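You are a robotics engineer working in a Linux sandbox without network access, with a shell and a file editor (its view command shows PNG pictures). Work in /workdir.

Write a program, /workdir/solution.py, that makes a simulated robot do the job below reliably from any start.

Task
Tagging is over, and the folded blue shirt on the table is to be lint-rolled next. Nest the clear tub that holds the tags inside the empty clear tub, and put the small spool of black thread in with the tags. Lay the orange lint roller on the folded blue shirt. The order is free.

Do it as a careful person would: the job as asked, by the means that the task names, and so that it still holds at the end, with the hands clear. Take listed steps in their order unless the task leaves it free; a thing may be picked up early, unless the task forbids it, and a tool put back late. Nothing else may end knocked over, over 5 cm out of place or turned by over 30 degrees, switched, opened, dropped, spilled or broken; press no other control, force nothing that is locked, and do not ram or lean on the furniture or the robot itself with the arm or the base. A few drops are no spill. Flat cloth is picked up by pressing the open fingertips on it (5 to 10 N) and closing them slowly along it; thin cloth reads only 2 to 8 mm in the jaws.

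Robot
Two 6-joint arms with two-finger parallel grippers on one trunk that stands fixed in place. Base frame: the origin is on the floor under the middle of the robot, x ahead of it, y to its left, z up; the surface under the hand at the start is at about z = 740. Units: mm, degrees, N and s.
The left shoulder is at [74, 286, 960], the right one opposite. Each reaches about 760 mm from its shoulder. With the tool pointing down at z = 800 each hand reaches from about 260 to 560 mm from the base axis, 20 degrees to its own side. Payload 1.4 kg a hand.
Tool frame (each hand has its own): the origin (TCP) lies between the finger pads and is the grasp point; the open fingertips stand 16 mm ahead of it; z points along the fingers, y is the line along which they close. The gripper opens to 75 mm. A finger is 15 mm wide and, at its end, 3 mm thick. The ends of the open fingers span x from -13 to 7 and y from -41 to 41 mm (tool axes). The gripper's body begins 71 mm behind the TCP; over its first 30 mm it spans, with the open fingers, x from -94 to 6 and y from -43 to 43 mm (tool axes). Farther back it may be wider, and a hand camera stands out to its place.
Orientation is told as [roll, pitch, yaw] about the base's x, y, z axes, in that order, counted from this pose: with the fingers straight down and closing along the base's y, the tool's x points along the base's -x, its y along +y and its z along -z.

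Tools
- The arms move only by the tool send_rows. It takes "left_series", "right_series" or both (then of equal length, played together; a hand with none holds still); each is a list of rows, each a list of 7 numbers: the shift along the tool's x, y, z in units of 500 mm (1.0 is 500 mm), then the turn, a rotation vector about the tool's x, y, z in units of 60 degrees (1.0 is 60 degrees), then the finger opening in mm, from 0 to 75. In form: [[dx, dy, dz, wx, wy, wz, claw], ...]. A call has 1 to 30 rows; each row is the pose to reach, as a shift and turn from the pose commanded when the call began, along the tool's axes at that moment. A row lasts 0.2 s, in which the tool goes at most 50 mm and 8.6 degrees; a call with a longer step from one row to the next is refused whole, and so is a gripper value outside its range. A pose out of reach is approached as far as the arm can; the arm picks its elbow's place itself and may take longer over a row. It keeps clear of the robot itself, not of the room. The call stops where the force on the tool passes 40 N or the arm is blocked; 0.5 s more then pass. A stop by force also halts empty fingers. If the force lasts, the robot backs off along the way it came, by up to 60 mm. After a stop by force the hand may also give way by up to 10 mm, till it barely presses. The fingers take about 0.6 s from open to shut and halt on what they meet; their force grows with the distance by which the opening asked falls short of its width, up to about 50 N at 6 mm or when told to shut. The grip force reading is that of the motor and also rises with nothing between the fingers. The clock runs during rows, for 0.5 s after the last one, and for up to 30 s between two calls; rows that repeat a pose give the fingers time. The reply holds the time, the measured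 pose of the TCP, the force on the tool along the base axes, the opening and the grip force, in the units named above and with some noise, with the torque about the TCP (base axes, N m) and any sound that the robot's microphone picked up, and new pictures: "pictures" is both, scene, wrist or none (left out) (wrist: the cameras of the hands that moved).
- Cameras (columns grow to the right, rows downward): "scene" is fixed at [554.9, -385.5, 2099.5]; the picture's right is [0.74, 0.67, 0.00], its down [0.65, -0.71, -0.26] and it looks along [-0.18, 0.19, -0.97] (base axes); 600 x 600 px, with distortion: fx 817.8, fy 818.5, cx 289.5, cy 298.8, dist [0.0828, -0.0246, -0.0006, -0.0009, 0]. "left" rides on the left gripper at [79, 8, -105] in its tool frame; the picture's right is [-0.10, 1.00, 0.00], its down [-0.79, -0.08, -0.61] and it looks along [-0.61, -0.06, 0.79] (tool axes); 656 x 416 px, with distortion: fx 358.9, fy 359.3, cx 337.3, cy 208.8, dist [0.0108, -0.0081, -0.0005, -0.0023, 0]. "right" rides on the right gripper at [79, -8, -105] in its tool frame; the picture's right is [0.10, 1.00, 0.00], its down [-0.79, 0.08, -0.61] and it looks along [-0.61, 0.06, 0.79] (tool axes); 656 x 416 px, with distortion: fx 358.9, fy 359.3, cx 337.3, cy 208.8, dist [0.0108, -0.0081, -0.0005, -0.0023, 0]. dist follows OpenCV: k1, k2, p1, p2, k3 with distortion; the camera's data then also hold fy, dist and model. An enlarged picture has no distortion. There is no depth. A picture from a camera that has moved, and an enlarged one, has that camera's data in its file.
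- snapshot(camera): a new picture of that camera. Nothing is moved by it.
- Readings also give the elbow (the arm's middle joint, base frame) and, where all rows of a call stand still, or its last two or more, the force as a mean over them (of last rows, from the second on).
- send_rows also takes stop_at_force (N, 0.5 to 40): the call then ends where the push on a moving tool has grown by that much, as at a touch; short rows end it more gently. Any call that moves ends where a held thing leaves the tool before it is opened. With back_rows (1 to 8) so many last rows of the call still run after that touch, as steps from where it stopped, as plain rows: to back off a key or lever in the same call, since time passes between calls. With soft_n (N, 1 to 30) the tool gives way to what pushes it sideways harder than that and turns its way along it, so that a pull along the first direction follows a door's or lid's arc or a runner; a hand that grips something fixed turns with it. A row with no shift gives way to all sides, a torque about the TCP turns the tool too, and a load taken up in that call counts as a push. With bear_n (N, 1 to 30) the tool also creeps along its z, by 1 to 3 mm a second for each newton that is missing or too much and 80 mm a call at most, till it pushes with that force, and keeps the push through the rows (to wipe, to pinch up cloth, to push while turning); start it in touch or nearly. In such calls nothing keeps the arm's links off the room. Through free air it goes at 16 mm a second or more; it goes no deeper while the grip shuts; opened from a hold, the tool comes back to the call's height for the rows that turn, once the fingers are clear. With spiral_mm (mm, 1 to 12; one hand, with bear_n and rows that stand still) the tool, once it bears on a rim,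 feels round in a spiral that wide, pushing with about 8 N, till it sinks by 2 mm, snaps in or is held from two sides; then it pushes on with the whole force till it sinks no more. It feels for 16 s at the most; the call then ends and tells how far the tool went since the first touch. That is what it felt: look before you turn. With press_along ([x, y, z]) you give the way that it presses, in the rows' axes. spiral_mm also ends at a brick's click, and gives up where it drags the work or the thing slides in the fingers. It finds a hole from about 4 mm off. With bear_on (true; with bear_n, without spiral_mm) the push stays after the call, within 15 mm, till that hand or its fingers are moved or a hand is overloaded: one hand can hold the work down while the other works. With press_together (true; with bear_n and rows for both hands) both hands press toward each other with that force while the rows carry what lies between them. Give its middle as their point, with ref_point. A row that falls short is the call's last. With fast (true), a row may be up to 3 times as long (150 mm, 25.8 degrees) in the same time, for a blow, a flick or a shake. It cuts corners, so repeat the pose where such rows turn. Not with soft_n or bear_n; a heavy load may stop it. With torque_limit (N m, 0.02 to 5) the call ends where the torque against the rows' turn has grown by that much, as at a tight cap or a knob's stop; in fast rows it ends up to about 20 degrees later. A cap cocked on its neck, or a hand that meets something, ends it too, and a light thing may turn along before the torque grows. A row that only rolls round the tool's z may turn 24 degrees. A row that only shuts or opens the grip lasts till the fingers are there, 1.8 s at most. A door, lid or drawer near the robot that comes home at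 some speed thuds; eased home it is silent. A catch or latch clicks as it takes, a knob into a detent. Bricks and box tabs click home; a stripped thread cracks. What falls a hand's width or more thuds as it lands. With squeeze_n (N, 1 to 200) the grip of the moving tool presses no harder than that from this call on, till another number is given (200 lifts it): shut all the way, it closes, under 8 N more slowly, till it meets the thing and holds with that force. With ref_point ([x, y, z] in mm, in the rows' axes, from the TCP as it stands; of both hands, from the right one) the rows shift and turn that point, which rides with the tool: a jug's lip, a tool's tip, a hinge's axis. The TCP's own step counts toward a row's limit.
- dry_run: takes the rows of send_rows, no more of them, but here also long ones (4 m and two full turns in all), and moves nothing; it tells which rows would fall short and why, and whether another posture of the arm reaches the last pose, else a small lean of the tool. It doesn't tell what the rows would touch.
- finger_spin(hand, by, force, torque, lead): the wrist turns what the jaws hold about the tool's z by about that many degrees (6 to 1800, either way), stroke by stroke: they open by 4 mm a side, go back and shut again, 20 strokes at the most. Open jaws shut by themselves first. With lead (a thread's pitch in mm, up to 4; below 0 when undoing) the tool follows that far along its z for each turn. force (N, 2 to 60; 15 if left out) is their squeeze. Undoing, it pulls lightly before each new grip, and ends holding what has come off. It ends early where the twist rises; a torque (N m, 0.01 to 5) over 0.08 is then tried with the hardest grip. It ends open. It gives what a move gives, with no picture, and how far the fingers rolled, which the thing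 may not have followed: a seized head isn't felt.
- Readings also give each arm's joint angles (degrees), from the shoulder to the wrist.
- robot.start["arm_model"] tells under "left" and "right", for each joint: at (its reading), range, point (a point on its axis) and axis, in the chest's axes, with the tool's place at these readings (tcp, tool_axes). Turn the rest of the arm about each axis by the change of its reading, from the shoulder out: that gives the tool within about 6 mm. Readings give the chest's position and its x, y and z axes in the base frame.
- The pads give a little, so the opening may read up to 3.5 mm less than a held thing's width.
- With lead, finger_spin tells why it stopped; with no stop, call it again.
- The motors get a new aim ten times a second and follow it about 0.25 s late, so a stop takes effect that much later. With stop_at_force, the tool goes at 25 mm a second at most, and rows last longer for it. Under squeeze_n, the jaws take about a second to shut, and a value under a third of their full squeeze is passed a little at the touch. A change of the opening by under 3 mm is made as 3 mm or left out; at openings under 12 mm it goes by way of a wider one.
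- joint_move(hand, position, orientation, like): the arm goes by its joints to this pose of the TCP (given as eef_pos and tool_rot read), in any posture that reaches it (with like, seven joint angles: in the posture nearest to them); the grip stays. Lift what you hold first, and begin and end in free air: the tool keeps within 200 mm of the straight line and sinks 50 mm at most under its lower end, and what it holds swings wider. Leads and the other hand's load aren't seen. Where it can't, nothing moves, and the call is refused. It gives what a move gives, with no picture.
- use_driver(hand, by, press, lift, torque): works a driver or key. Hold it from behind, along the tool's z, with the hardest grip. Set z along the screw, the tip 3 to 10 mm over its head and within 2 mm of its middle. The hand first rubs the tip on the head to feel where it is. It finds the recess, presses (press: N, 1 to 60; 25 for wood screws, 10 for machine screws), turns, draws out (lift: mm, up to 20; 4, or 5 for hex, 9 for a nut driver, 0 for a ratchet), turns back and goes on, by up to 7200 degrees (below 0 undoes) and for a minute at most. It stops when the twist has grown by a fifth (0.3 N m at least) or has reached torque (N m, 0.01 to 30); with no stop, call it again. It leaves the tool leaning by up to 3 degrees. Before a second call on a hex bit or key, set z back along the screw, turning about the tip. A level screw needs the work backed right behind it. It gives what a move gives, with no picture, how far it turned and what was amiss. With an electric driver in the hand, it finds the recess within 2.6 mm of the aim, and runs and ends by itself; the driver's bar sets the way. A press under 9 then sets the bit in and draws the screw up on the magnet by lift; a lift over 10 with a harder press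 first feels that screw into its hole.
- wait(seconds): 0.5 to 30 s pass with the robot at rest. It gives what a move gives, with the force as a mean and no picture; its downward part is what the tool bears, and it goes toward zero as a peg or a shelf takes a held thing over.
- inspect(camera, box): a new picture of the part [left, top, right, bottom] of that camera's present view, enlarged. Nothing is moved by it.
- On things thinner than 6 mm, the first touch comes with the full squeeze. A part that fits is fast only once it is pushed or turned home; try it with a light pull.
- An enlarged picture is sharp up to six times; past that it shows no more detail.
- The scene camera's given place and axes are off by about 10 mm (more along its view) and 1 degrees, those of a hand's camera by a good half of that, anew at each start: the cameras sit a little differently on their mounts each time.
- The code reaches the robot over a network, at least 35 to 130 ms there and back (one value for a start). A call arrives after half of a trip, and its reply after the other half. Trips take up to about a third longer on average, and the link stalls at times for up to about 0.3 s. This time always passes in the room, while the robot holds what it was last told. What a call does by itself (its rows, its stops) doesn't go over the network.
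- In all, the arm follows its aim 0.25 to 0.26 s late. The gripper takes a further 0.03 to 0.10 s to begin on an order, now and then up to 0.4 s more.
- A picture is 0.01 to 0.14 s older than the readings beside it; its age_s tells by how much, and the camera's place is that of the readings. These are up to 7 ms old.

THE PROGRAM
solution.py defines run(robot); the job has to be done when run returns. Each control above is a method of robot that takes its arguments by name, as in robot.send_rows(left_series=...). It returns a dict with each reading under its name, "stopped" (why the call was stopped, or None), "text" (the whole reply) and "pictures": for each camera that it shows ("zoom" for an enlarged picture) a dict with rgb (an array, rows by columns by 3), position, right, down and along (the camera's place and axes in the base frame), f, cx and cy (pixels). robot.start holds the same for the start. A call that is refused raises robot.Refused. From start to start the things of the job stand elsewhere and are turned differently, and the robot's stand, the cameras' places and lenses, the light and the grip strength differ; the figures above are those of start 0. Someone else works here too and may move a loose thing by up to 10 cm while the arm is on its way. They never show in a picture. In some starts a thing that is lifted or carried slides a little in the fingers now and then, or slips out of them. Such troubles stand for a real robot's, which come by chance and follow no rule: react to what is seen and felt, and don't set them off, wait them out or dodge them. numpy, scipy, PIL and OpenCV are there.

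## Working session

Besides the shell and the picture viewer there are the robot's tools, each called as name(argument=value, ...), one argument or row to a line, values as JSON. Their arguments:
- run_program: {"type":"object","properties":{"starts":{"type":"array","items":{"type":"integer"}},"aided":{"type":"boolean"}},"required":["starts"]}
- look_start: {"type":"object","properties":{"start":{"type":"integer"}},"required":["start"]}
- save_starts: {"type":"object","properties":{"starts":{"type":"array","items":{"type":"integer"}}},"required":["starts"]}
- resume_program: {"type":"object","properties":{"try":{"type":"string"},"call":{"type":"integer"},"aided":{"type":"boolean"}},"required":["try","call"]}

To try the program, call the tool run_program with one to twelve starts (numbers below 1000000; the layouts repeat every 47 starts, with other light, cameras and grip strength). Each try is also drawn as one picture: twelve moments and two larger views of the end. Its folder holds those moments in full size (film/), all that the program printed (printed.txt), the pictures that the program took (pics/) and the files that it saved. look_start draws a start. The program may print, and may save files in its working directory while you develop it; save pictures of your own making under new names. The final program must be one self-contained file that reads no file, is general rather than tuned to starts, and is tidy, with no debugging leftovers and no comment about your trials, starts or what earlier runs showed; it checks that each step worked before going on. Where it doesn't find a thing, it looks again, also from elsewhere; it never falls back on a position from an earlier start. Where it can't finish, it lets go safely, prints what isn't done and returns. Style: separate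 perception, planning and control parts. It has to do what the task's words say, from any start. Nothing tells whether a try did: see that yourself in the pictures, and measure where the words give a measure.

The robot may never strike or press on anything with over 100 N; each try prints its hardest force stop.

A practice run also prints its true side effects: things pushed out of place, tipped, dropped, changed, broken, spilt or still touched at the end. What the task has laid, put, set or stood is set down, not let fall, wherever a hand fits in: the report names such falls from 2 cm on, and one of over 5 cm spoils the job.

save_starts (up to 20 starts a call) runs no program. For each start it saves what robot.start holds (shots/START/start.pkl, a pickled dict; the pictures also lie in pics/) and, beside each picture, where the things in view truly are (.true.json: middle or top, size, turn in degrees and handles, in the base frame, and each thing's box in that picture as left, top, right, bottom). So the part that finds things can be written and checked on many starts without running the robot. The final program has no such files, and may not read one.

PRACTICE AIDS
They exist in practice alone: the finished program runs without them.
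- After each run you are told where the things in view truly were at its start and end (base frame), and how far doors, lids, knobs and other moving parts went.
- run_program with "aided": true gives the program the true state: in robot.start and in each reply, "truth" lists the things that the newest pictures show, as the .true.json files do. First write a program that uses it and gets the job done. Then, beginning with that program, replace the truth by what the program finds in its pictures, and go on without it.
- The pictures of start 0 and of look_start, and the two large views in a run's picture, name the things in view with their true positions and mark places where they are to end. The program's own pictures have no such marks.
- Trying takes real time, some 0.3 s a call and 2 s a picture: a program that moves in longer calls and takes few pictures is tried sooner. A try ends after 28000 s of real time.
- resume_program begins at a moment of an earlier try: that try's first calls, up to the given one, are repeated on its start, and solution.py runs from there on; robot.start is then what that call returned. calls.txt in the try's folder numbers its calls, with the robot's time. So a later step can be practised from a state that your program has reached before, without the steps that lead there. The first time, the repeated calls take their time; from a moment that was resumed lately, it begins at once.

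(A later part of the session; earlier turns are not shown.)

```bash
cd /workdir; ls; wc -l parts/*.py; cat build.sh
```

```text
__pycache__
build.sh
dev
parts
pics
runs
shots
solution.py
start0
view
  108 parts/00_head.py
  140 parts/10_camera.py
  181 parts/20_map.py
  139 parts/25_fit.py
   66 parts/28_hand.py
  354 parts/30_things.py
  126 parts/35_layout.py
  147 parts/40_kin.py
  291 parts/50_plan.py
  136 parts/60_arm.py
  321 parts/70_job.py
 2009 total
#!/bin/sh
# dev build: parts + recorder; "final" strips the note() lines
cd /workdir
if [ "$1" = final ]; then cat parts/*.py | grep -vE '^\s*(if [^:]*: )?note\(|# dev$' > solution.py; else cat parts/*.py dev/tail.py > solution.py; fi
python3 -m py_compile solution.py && wc -l solution.py
```

```bash
cd /workdir; cat parts/00_head.py parts/10_camera.py parts/20_map.py parts/25_fit.py
```

```text
"""Nest the tag tub in the empty tub, put the spool in with the tags, lay the lint roller on the shirt.

Units are mm, radians and N unless a name says otherwise. Poses are 4 x 4 matrices.
"""
import itertools
from dataclasses import dataclass

import cv2
import numpy as np
from scipy.ndimage import maximum_filter1d
from scipy.spatial.transform import Rotation

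TABLE_Z = 740.0
HANDS = ("left", "right")
THINGS = ("tag tub", "empty tub", "spool", "roller", "shirt")
UP = np.array([0.0, 0.0, 1.0])
FINGERS_DOWN = np.diag([-1.0, 1.0, -1.0])
rad = np.radians


# ======================================================================================
# Geometry
# ======================================================================================

def make_pose(rotation=np.eye(3), position=(0.0, 0.0, 0.0)):
    pose = np.eye(4)
    pose[:3, :3] = rotation
    pose[:3, 3] = position
    return pose


def turn(vector):
    return Rotation.from_rotvec(vector).as_matrix()


def turn_vector(rotation):
    return Rotation.from_matrix(rotation).as_rotvec()


def flat_pose(x, y, yaw, z=TABLE_Z):
    return make_pose(turn([0.0, 0.0, yaw]), (x, y, z))


def inverse(pose):
    return make_pose(pose[:3, :3].T, -pose[:3, :3].T @ pose[:3, 3])


def transform(pose, points):
    return np.asarray(points, float) @ pose[:3, :3].T + pose[:3, 3]


def placed(poses, points):
    """The points as carried by each of the poses."""
    poses = np.asarray(poses)
    return points @ poses[:, :3, :3].transpose(0, 2, 1) + poses[:, None, :3, 3]


def shifted(pose, shift):
    return make_pose(pose[:3, :3], pose[:3, 3] + shift)


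def raised(pose, height):
    return shifted(pose, height * UP)


def yaw_of(pose):
    return np.arctan2(pose[1, 0], pose[0, 0])


def tilt_of(pose):
    return np.arccos(np.clip(pose[2, 2], -1.0, 1.0))


def levelled(pose, z=TABLE_Z):
    return flat_pose(pose[0, 3], pose[1, 3], yaw_of(pose), z)


def gap_between(a, b):
    """Distance and angle from one pose to another."""
    return (np.linalg.norm(a[:3, 3] - b[:3, 3]),
            np.linalg.norm(turn_vector(a[:3, :3].T @ b[:3, :3])))


def blend(a, b, share):
    rotation = a[:3, :3] @ turn(share * turn_vector(a[:3, :3].T @ b[:3, :3]))
    return make_pose(rotation, a[:3, 3] + share * (b[:3, 3] - a[:3, 3]))


def legs(start, end, longest, widest):
    """Poses after `start` up to `end`, in even steps of at most that length and turn."""
    distance, angle = gap_between(start, end)
    count = int(np.ceil(max(distance / longest, angle / widest, 1e-3)))
    return [blend(start, end, (k + 1) / count) for k in range(count)]


def unit(vectors):
    vectors = np.asarray(vectors, float)
    return vectors / np.maximum(np.linalg.norm(vectors, axis=-1, keepdims=True), 1e-9)


def wrap(angle, period=2 * np.pi):
    return (angle + period / 2) % period - period / 2


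def read_tool_pose(reply, hand):
    rotation = Rotation.from_euler("xyz", reply[hand + "_tool_rot"], degrees=True).as_matrix()
    return make_pose(rotation @ FINGERS_DOWN, reply[hand + "_eef_pos"])


# ======================================================================================
# Perception: pictures
# ======================================================================================

class View:
    """A picture with the lens and the pose of the camera that took it."""

    def __init__(self, picture):
        self.rgb = np.asarray(picture["rgb"])
        self.height, self.width = self.rgb.shape[:2]
        self.focal = np.array([picture["f"], picture.get("fy", picture["f"])], float)
        self.centre = np.array([picture["cx"], picture["cy"]], float)
        self.dist = np.array(picture.get("dist", np.zeros(5)), float)
        axes = np.array([picture["right"], picture["down"], picture["along"]], float).T
        self.read_pose = make_pose(Rotation.from_matrix(axes).as_matrix(), picture["position"])
        self.pose = self.read_pose
        self.blocked = np.zeros((self.height, self.width), np.uint8)
        self.log_rgb = np.log(self.rgb.astype(np.float32) + 8.0)

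    def pixels(self, local):
        """Pixels of points given in the camera's own axes."""
        depth = np.maximum(local[..., 2], 1e-3)
        x, y = np.clip(local[..., 0] / depth, -1.6, 1.6), np.clip(local[..., 1] / depth, -1.6, 1.6)
        k1, k2, p1, p2, k3 = self.dist
        r2 = np.minimum(x * x + y * y, 1.6)
        gain = 1 + r2 * (k1 + r2 * (k2 + r2 * k3))
        u = x * gain + 2 * p1 * x * y + p2 * (r2 + 2 * x * x)
        v = y * gain + 2 * p2 * x * y + p1 * (r2 + 2 * y * y)
        return np.stack([u, v], axis=-1) * self.focal + self.centre

    def project(self, points, pose=None):
        return self.pixels(transform(inverse(self.pose if pose is None else pose), points))

    def rays(self, pixels):
        """Directions, in the camera's own axes, that these pixels look along."""
        pixels = np.asarray(pixels, float)
        flat = (pixels - self.centre) / self.focal
        for _ in range(6):
            local = np.concatenate([flat, np.ones_like(flat[..., :1])], axis=-1)
            flat = flat + (pixels - self.pixels(local)) / self.focal
        return np.concatenate([flat, np.ones_like(flat[..., :1])], axis=-1)

    def on_level(self, pixels, z):
        rays = self.rays(pixels) @ self.pose[:3, :3].T
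        return self.pose[:3, 3] + rays * ((z - self.pose[2, 3]) / np.minimum(rays[..., 2:], -1e-3))

    def pixels_per_mm(self, points):
        return self.focal[0] / np.maximum(transform(inverse(self.pose), points)[..., 2], 1.0)

    def sees(self, pixels, border=2):
        u, v = pixels[..., 0], pixels[..., 1]
        inside = (u > border) & (v > border) & (u < self.width - 1 - border) & (v < self.height - 1 - border)
        return inside & (sample(self.blocked, pixels) == 0)

    def balanced(self, cast):
        self.log_rgb = self.log_rgb - np.asarray(cast, np.float32)
        return self

    def whiteness(self):
        """Blue over red: high on white and clear plastic, low on wood, and little changed by shade."""
        return self.log_rgb[..., 2] - self.log_rgb[..., 0]

    def lightness(self):
        return self.log_rgb[..., :2].mean(axis=2)

    def paleness(self):
        """The weakest colour channel: high only on white."""
        return self.log_rgb.min(axis=2)

    def redness(self):
        return np.ascontiguousarray(self.log_rgb[..., 0])


def stitch(pictures):
    """One large view from enlarged parts of the same camera's picture."""
    parts = [View(picture) for picture in pictures]
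    focal = np.mean([part.focal[0] for part in parts])
    spans = np.array([part.rays([[0, 0], [part.width - 1, part.height - 1]])[:, :2] * focal for part in parts])
    low, high = np.floor(spans[:, 0].min(axis=0)), np.ceil(spans[:, 1].max(axis=0))
    size = tuple(int(value) for value in high - low + 1)
    total, weights = np.zeros(size[::-1] + (3,), np.float32), np.zeros(size[::-1], np.float32)
    for part in parts:
        scale = focal / part.focal[0]
        warp = np.hstack([scale * np.eye(2), (-scale * part.centre - low)[:, None]])
        inside = np.pad(np.ones((part.height - 4, part.width - 4), np.uint8), 2)
        weight = cv2.warpAffine(cv2.distanceTransform(inside, cv2.DIST_L1, 3), warp, size)
        total += weight[..., None] * cv2.warpAffine(part.rgb.astype(np.float32), warp, size, flags=cv2.INTER_CUBIC)
        weights += weight
    rgb = np.clip(total / np.maximum(weights, 1e-6)[..., None], 0, 255).astype(np.uint8)
    whole = View(dict(pictures[0], rgb=rgb, f=focal, cx=-low[0], cy=-low[1]))
    whole.blocked[weights < 0.5] = 1
    return whole


def sample(image, pixels):
    shape = pixels.shape[:-1]
    flat = np.asarray(pixels, np.float32).reshape(-1, 2)
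    count = len(flat)
    flat = np.concatenate([flat, np.zeros((-count % 512 or 512, 2), np.float32)]).reshape(-1, 512, 2)
    values = cv2.remap(image, flat, None, cv2.INTER_LINEAR, borderMode=cv2.BORDER_REPLICATE)
    return values.reshape((-1,) + image.shape[2:])[:count].reshape(shape + image.shape[2:])


def blur(image, sigma):
    return cv2.GaussianBlur(image, (0, 0), sigma) if sigma > 0.3 else image


def masked_blur(image, mask, sigma):
    weight = mask.astype(np.float32)
    return blur(image * weight, sigma) / np.maximum(blur(weight, sigma), 1e-3)


def disc(radius):
    size = 2 * int(round(radius)) + 1
    return cv2.getStructuringElement(cv2.MORPH_ELLIPSE, (size, size))


class Grid:
    """A level raster over the table: columns run along x, rows along y."""

    def __init__(self, low, high, step):
        self.low, self.step = np.asarray(low, float), step
        self.columns, self.rows = np.ceil((np.asarray(high) - self.low) / step).astype(int)

    def points(self, z):
        x, y = np.meshgrid(np.arange(self.columns), np.arange(self.rows))
        return np.stack([x * self.step + self.low[0], y * self.step + self.low[1], np.full(x.shape, z)], axis=-1)

    def cells(self, points):
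        return (np.asarray(points)[..., :2] - self.low) / self.step

    def place(self, cells):
        return np.asarray(cells) * self.step + self.low

    def render(self, view, image, z):
        """The image as seen from straight above on the level z, and where the view shows that level."""
        pixels = view.project(self.points(z))
        return sample(image, pixels), view.sees(pixels)


# ======================================================================================
# Perception: the table's grain as a map that tells where a hand camera truly is
# ======================================================================================

WOOD = np.array([5.15, 4.93, 4.47])     # the table's log colour under neutral light
WOOD_WHITENESS = -0.42                  # wood stays below this


def colour_cast(view):
    """What to take off a camera's log colours so that the table, the warmest large area in view, gets its own."""
    colours = blur(view.log_rgb, 1.0)[::3, ::3][view.blocked[::3, ::3] == 0]
    colours = colours[colours[:, 0] > 4.0]
    white = colours[:, 2] - colours[:, 0]
    usual = np.percentile(white, 15)
    for _ in range(5):
        usual = np.median(white[np.abs(white - usual) < 0.15])
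    wood = colours[np.abs(white - usual) < 0.15]
    return np.median(wood[:, 0]) + np.median(wood - wood[:, :1], axis=0) - WOOD


def wood_mask(view):
    colour = blur(view.log_rgb, 1.0)
    white, green = colour[..., 2] - colour[..., 0], colour[..., 1] - colour[..., 0]
    wood = ((white < WOOD_WHITENESS) & (green < -0.02) & (green > 0.85 * white)).astype(np.uint8)
    wood = cv2.morphologyEx(wood, cv2.MORPH_CLOSE, disc(2))
    return (cv2.morphologyEx(wood, cv2.MORPH_OPEN, disc(2)) > 0) & (view.blocked == 0)


def grain(lightness, mask, fine):
    """Detail of the size `fine` (in cells), freed of shade and brought to an even contrast."""
    detail = masked_blur(lightness, mask, fine) - masked_blur(lightness, mask, 3.5 * fine)
    contrast = np.sqrt(masked_blur(detail * detail, mask, 7 * fine) + 0.008 ** 2)
    return np.where(mask, detail / contrast, 0.0).astype(np.float32)


def moved_camera(pose, step):
    """The camera pose after a shift and a turn about its own centre, both in base axes."""
    return make_pose(turn(step[3:]) @ pose[:3, :3], pose[:3, 3] + step[:3])


def table_flow(points, centre):
    """How points seen on the table shift with each of the six steps of `moved_camera`."""
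    rays = points - centre
    motion = np.zeros(points.shape[:-1] + (3, 6))
    motion[..., :3] = np.eye(3)
    for axis in range(3):
        motion[..., 3 + axis] = np.cross(np.eye(3)[axis], rays)
    return motion[..., :2, :] - (rays[..., :2] / rays[..., 2:])[..., None] * motion[..., 2:, :]


class TableMap:
    """The bare table as the scene camera shows it, laid out flat."""

    LOW, HIGH = np.array([-150.0, -950.0]), np.array([1150.0, 1050.0])
    RANGE = 340.0

    def __init__(self, view):
        self.grid = Grid(self.LOW, self.HIGH, 1.0)
        scale = view.focal[0] / (view.pose[2, 3] - TABLE_Z)
        layers = np.dstack([blur(view.lightness(), 0.4 * scale), wood_mask(view).astype(np.float32)])
        layers, seen = self.grid.render(view, layers, TABLE_Z)
        self.lightness = np.ascontiguousarray(layers[..., 0])
        self.wood = seen & (layers[..., 1] > 0.99)

    def _window(self, low, high, step=1):
        low = np.clip(np.floor(low), self.LOW, self.HIGH - 20)
        high = np.clip(np.ceil(high), low + 20, self.HIGH)
        (x0, y0), (x1, y1) = (low - self.LOW).astype(int), (high - self.LOW).astype(int)
        return Grid(low, high, float(step)), np.s_[y0:y1:step, x0:x1:step]

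    def _layer(self, low, high, step, fine):
        grid, window = self._window(low, high, step)
        full = np.s_[window[0].start:window[0].stop, window[1].start:window[1].stop]
        wood = self.wood[full]
        lightness = masked_blur(self.lightness[full], wood, 0.5 * (step - 1))[::step, ::step]
        return grid, grain(lightness, wood[::step, ::step], fine), wood[::step, ::step]

    def _extent(self, view, usable):
        rows, columns = np.nonzero(usable[::8, ::8])
        points = view.on_level(8.0 * np.stack([columns, rows], axis=1), TABLE_Z)[:, :2]
        points = points[np.linalg.norm(points - view.pose[:2, 3], axis=1) < self.RANGE]
        return (points.min(axis=0), points.max(axis=0)) if len(points) > 100 else None

    def _seen_grain(self, view, usable, grid, fine):
        scale = view.focal[0] / (1.25 * (view.pose[2, 3] - TABLE_Z))
        layers = np.dstack([masked_blur(view.lightness(), usable, 0.45 * grid.step * scale),
                            usable.astype(np.float32)])
        layers, seen = grid.render(view, layers, TABLE_Z)
        near = np.linalg.norm(grid.points(0.0)[..., :2] - view.pose[:2, 3], axis=-1) < self.RANGE
        mask = seen & near & (layers[..., 1] > 0.99)
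        return grain(layers[..., 0], mask, fine), mask

    def _coarse_steps(self, view, usable, extent, count=3):
        """The likeliest camera steps: those under which most patches of the picture agree with the map."""
        size, reach, step = 24, 58, 2
        pad = (reach + size) * step
        grid, known, _ = self._layer(extent[0] - pad, extent[1] + pad, step, 0.7)
        seen, mask = self._seen_grain(view, usable, grid, 0.7)
        padded = np.pad(known, reach)
        centres, scores = [], []
        for row, column in itertools.product(range(0, grid.rows - size, 18), range(0, grid.columns - size, 18)):
            patch = np.s_[row:row + size, column:column + size]
            if mask[patch].mean() > 0.45:
                around = padded[row:row + size + 2 * reach, column:column + size + 2 * reach]
                scores.append(cv2.matchTemplate(around, seen[patch], cv2.TM_CCORR) / size ** 2)
                centres.append([*grid.place([column + size / 2, row + size / 2]), TABLE_Z])
        if len(centres) < 5:
            return []
        scores = [np.maximum(cv2.dilate(score, disc(1)), 0.0) ** 2 for score in scores]
        flow = table_flow(np.array(centres), view.pose[:3, 3]) / step
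        common = flow.mean(axis=0)
        half, angles, found = 42, rad(np.arange(-8.0, 8.1, 2.0)), []
        for bend in itertools.product((-14.0, 0.0, 14.0), angles, angles, rad(np.arange(-9.0, 9.1, 1.5))):
            offsets = np.rint((flow - common)[:, :, 2:] @ bend).astype(int).clip(half - reach, reach - half)
            total = sum(score[reach + dy - half:reach + dy + half + 1, reach + dx - half:reach + dx + half + 1]
                        for score, (dx, dy) in zip(scores, offsets))
            _, best, _, peak = cv2.minMaxLoc(total)
            found.append((best, np.array(peak) - half, np.array(bend)))
        steps, peaks = [], []
        for _, peak, bend in sorted(found, key=lambda item: -item[0]):
            if len(steps) < count and all(np.linalg.norm(peak - other) > 4 for other in peaks):
                peaks.append(peak)
                steps.append(np.concatenate([(peak - common[:, 2:] @ bend) * step, bend]))
        return steps

    def _align(self, view, usable, extent, stages):
        """Moves the view's pose till its grain lies on the map's; gives their agreement."""
        agreement = 0.0
        for step, fine, rounds in stages:
            grid, known, wood = self._layer(extent[0] - 40, extent[1] + 40, step, fine)
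            slope = np.dstack(np.gradient(known, step)[::-1])
            inner = cv2.erode(wood.astype(np.uint8), disc(2)) > 0
            points = grid.points(TABLE_Z)
            for _ in range(rounds):
                seen, mask = self._seen_grain(view, usable, grid, fine)
                both = inner & (cv2.erode(mask.astype(np.uint8), disc(2)) > 0)
                if both.sum() * step ** 2 < 5000:
                    return 0.0
                alike = masked_blur(seen * known, both, 10.0 / step)
                weight = np.clip(alike[both], 0.0, 1.0) + 0.1
                own_slope = np.dstack(np.gradient(seen, step)[::-1])[both]
                flow = table_flow(points[both], view.pose[:3, 3])
                ours, theirs = (np.einsum("ni,nij->nj", part, flow) for part in (own_slope, slope[both]))
                mean = (ours + theirs) / 2
                normal = (mean * weight[:, None]).T @ mean
                change = 1.4 * np.linalg.solve(normal + 1e-6 * np.diag(np.diag(normal)),
                                               (mean * weight[:, None]).T @ (seen - known)[both])
                view.pose = moved_camera(view.pose, change)
                agreement = float(np.corrcoef(seen[both], known[both])[0, 1])
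                if np.abs(flow @ change).mean() < 0.04 * step:
                    break
        return agreement

    def locate(self, view, trusted, hidden=()):
        """Sets the true pose of a hand camera's view, from its present pose as a guess; tells if that worked."""
        guess = view.pose
        covered = np.zeros_like(view.blocked)
        for body in hidden:
            fill_hull(view, covered, body)
        usable = wood_mask(view) & (cv2.dilate(covered, disc(5)) == 0)
        extent = self._extent(view, usable)
        if extent is None:
            return False
        rough, exact = [(3, 1.0, 6), (2, 0.8, 8)], [(1, 1.0, 6)]
        tries = [(self._align(view, usable, extent, rough), view.pose)] if trusted else []
        if not tries or tries[0][0] < 0.55:
            view.pose = guess
            for step in self._coarse_steps(view, usable, extent):
                view.pose = moved_camera(guess, step)
                tries.append((self._align(view, usable, extent, rough), view.pose))
                if tries[-1][0] > 0.55:
                    break
        agreement, view.pose = max(tries, key=lambda item: item[0], default=(0.0, guess))
        self._align(view, usable, extent, exact)
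        view.agreement = agreement  # dev
        if agreement > 0.4:
            return True
        view.pose = guess
        return False


# ======================================================================================
# Perception: fitting the edges of a known shape
# ======================================================================================

@dataclass
class Edges:
    """Points on a thing's edges, each with the edge's direction and the way to its paler side."""
    points: np.ndarray
    along: np.ndarray
    paler: np.ndarray

    @staticmethod
    def join(parts):
        return Edges(*(np.concatenate([getattr(part, name) for part in parts])
                       for name in ("points", "along", "paler")))

    def part(self, index):
        return Edges(self.points[index], self.along[index], self.paler[index])


@dataclass
class Fit:
    pose: np.ndarray
    share: float = 0.0      # of the edge points in view, the share that lies on an edge of the picture
    in_view: float = 0.0    # the share of the edge points that is in view


ON_TABLE = np.eye(6)[:, [0, 1, 5]]
UPRIGHT = np.eye(6)[:, [0, 1, 2, 5]]
FREE = np.eye(6)


def rounded_outline(half_x, half_y, radius, z, count):
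    """Evenly spaced points of a rounded rectangle, with their outward normals."""
    core = np.array([half_x - radius, half_y - radius])
    angles = np.concatenate([np.linspace(k, k + 1, 24) for k in range(4)]) * np.pi / 2
    corners = np.repeat(core * [[1, 1], [-1, 1], [-1, -1], [1, -1]], 24, axis=0)
    path = corners + radius * np.stack([np.cos(angles), np.sin(angles)], axis=1)
    path, angles = np.vstack([path, path[:1]]), np.append(angles, 2 * np.pi)
    length = np.concatenate([[0.0], np.cumsum(np.linalg.norm(np.diff(path, axis=0), axis=1) + 1e-9)])
    at = (np.arange(count) + 0.5) / count * length[-1]
    angles = np.interp(at, length, angles)
    points = np.stack([np.interp(at, length, path[:, 0]), np.interp(at, length, path[:, 1]), np.full(count, z)], axis=1)
    return points, np.stack([np.cos(angles), np.sin(angles), np.zeros(count)], axis=1)


def ring_edges(ring, count, pale_inside):
    points, outward = rounded_outline(*ring, count)
    return Edges(points, np.cross(UP, outward), -outward if pale_inside else outward)


def project_edges(view, edges, pose):
    """Pixels of the edge points, and their normals in the picture, pointing to the paler side."""
    pixels = view.project(transform(pose, edges.points))
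    along = unit(view.project(transform(pose, edges.points + edges.along)) - pixels)
    paler = view.project(transform(pose, edges.points + edges.paler)) - pixels
    normals = np.stack([-along[:, 1], along[:, 0]], axis=1)
    return pixels, normals * np.sign(np.sum(normals * paler, axis=1))[:, None]


def find_edges(view, image, edges, pose, reach_mm, least):
    """For each edge point, how far along its normal the picture grows paler, and how sharply."""
    pixels, normals = project_edges(view, edges, pose)
    scale = view.pixels_per_mm(transform(pose, edges.points))
    reach = np.maximum(reach_mm * scale, 2.0)
    offsets = reach[:, None] * np.linspace(-1, 1, 21)
    sideways = np.stack([-normals[:, 1], normals[:, 0]], axis=1)[:, None]
    spots = pixels[:, None] + offsets[..., None] * normals[:, None]
    half = np.clip(0.6 * scale, 1.0, 2.0)[:, None, None] * normals[:, None]
    rise = np.mean([sample(image, spots + side * sideways + half) - sample(image, spots + side * sideways - half)
                    for side in (-2.0, 0.0, 2.0)], axis=0)
    peaks = (rise[:, 1:-1] >= rise[:, :-2]) & (rise[:, 1:-1] > rise[:, 2:])
    liking = np.where(peaks, np.minimum(rise[:, 1:-1], 4 * least), 0.0) * (1 - 0.6 * np.linspace(-0.9, 0.9, 19) ** 2)
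    index, best = np.arange(len(pixels)), 1 + np.argmax(liking, axis=1)
    before, at, after = (rise[index, best + k] for k in (-1, 0, 1))
    between = np.clip(0.5 * (after - before) / np.maximum(2 * at - before - after, 1e-6), -0.5, 0.5)
    visible = view.sees(pixels, 4) & view.sees(spots[:, 0]) & view.sees(spots[:, -1])
    found = visible & (liking.max(axis=1) > 0) & (at > least)
    return pixels, normals, offsets[index, best] + between * reach / 10, reach, visible, found


def stepped(pose, step):
    return make_pose(turn(step[3:]) @ pose[:3, :3], pose[:3, 3] + step[:3])


def fit_edges(view, image, shape, pose, freedom=ON_TABLE, reaches=(4.0, 3.0, 2.0, 1.5, 1.5), least=0.05):
    """Moves the pose, in the ways that `freedom` allows, till the edges of `shape(pose)` lie on the image's."""
    sizes = np.array([1.0, 1.0, 1.0, 0.01, 0.01, 0.01])
    for reach_mm in reaches:
        edges = shape(pose)
        pixels, normals, offsets, reach, _, found = find_edges(view, image, edges, pose, reach_mm, least)
        if found.sum() < 12:
            return Fit(pose)
        steps = (sizes[:, None] * freedom).T
        slopes = np.stack([np.sum((view.project(transform(stepped(pose, step), edges.points)) - pixels) * normals, axis=1)
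                           for step in steps], axis=1)[found]
        change, weight = np.zeros(len(steps)), np.ones(len(slopes))
        for _ in range(4):
            weighted = slopes * weight[:, None]
            change = np.linalg.solve(weighted.T @ slopes + 0.05 * np.eye(len(steps)), weighted.T @ offsets[found])
            weight = 1 / (1 + ((offsets[found] - slopes @ change) / (0.25 * reach[found])) ** 2) ** 1.5
        pose = stepped(pose, change @ steps)
    _, _, offsets, reach, visible, found = find_edges(view, image, shape(pose), pose, 1.5, least)
    close = found & (np.abs(offsets) < 0.6 * reach)
    return Fit(pose, close.sum() / max(visible.sum(), 1), visible.mean())


def edge_evidence(view, image, edges, poses, blur_px, cap):
    """For many poses at once: the mean capped rise of the image across the edges."""
    smooth = blur(image, blur_px)
    rises = np.dstack(np.gradient(smooth)[::-1]) * (2.5 * blur_px)
    scores = []
    for chunk in np.array_split(np.asarray(poses), max(1, len(poses) * len(edges.points) // 150000)):
        local = inverse(view.pose) @ chunk
        at, ahead, paler = (view.pixels(points @ local[:, :3, :3].transpose(0, 2, 1) + local[:, None, :3, 3])
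                            for points in (edges.points, edges.points + edges.along, edges.points + edges.paler))
        normals = unit((ahead - at)[..., ::-1] * [-1, 1])
        normals *= np.sign(np.sum(normals * (paler - at), axis=-1, keepdims=True))
        rise = np.clip(np.sum(sample(rises, at) * normals, axis=-1) / cap, -0.5, 1.0)
        visible = view.sees(at)
        scores.append((rise * visible).sum(axis=1) / np.maximum(visible.sum(axis=1), 0.3 * len(edges.points)))
    return np.concatenate(scores)


def poses_around(pose, shifts, turns=((0.0, 0.0, 0.0),)):
    """The pose with every combination of the given shifts and turns about its own origin."""
    shifts = np.asarray(shifts, float)
    poses = np.tile(np.eye(4), (len(turns), len(shifts), 1, 1))
    poses[:, :, :3, :3] = (turn(np.asarray(turns, float)) @ pose[:3, :3])[:, None]
    poses[:, :, :3, 3] = pose[:3, 3] + shifts
    return poses.reshape(-1, 4, 4)


def lattice(*axes):
    """All points of a lattice; each axis is given as (half range, step)."""
    values = [np.arange(-int(half / step), int(half / step) + 1) * step for half, step in axes]
    return np.array(list(itertools.product(*values)), float)
```

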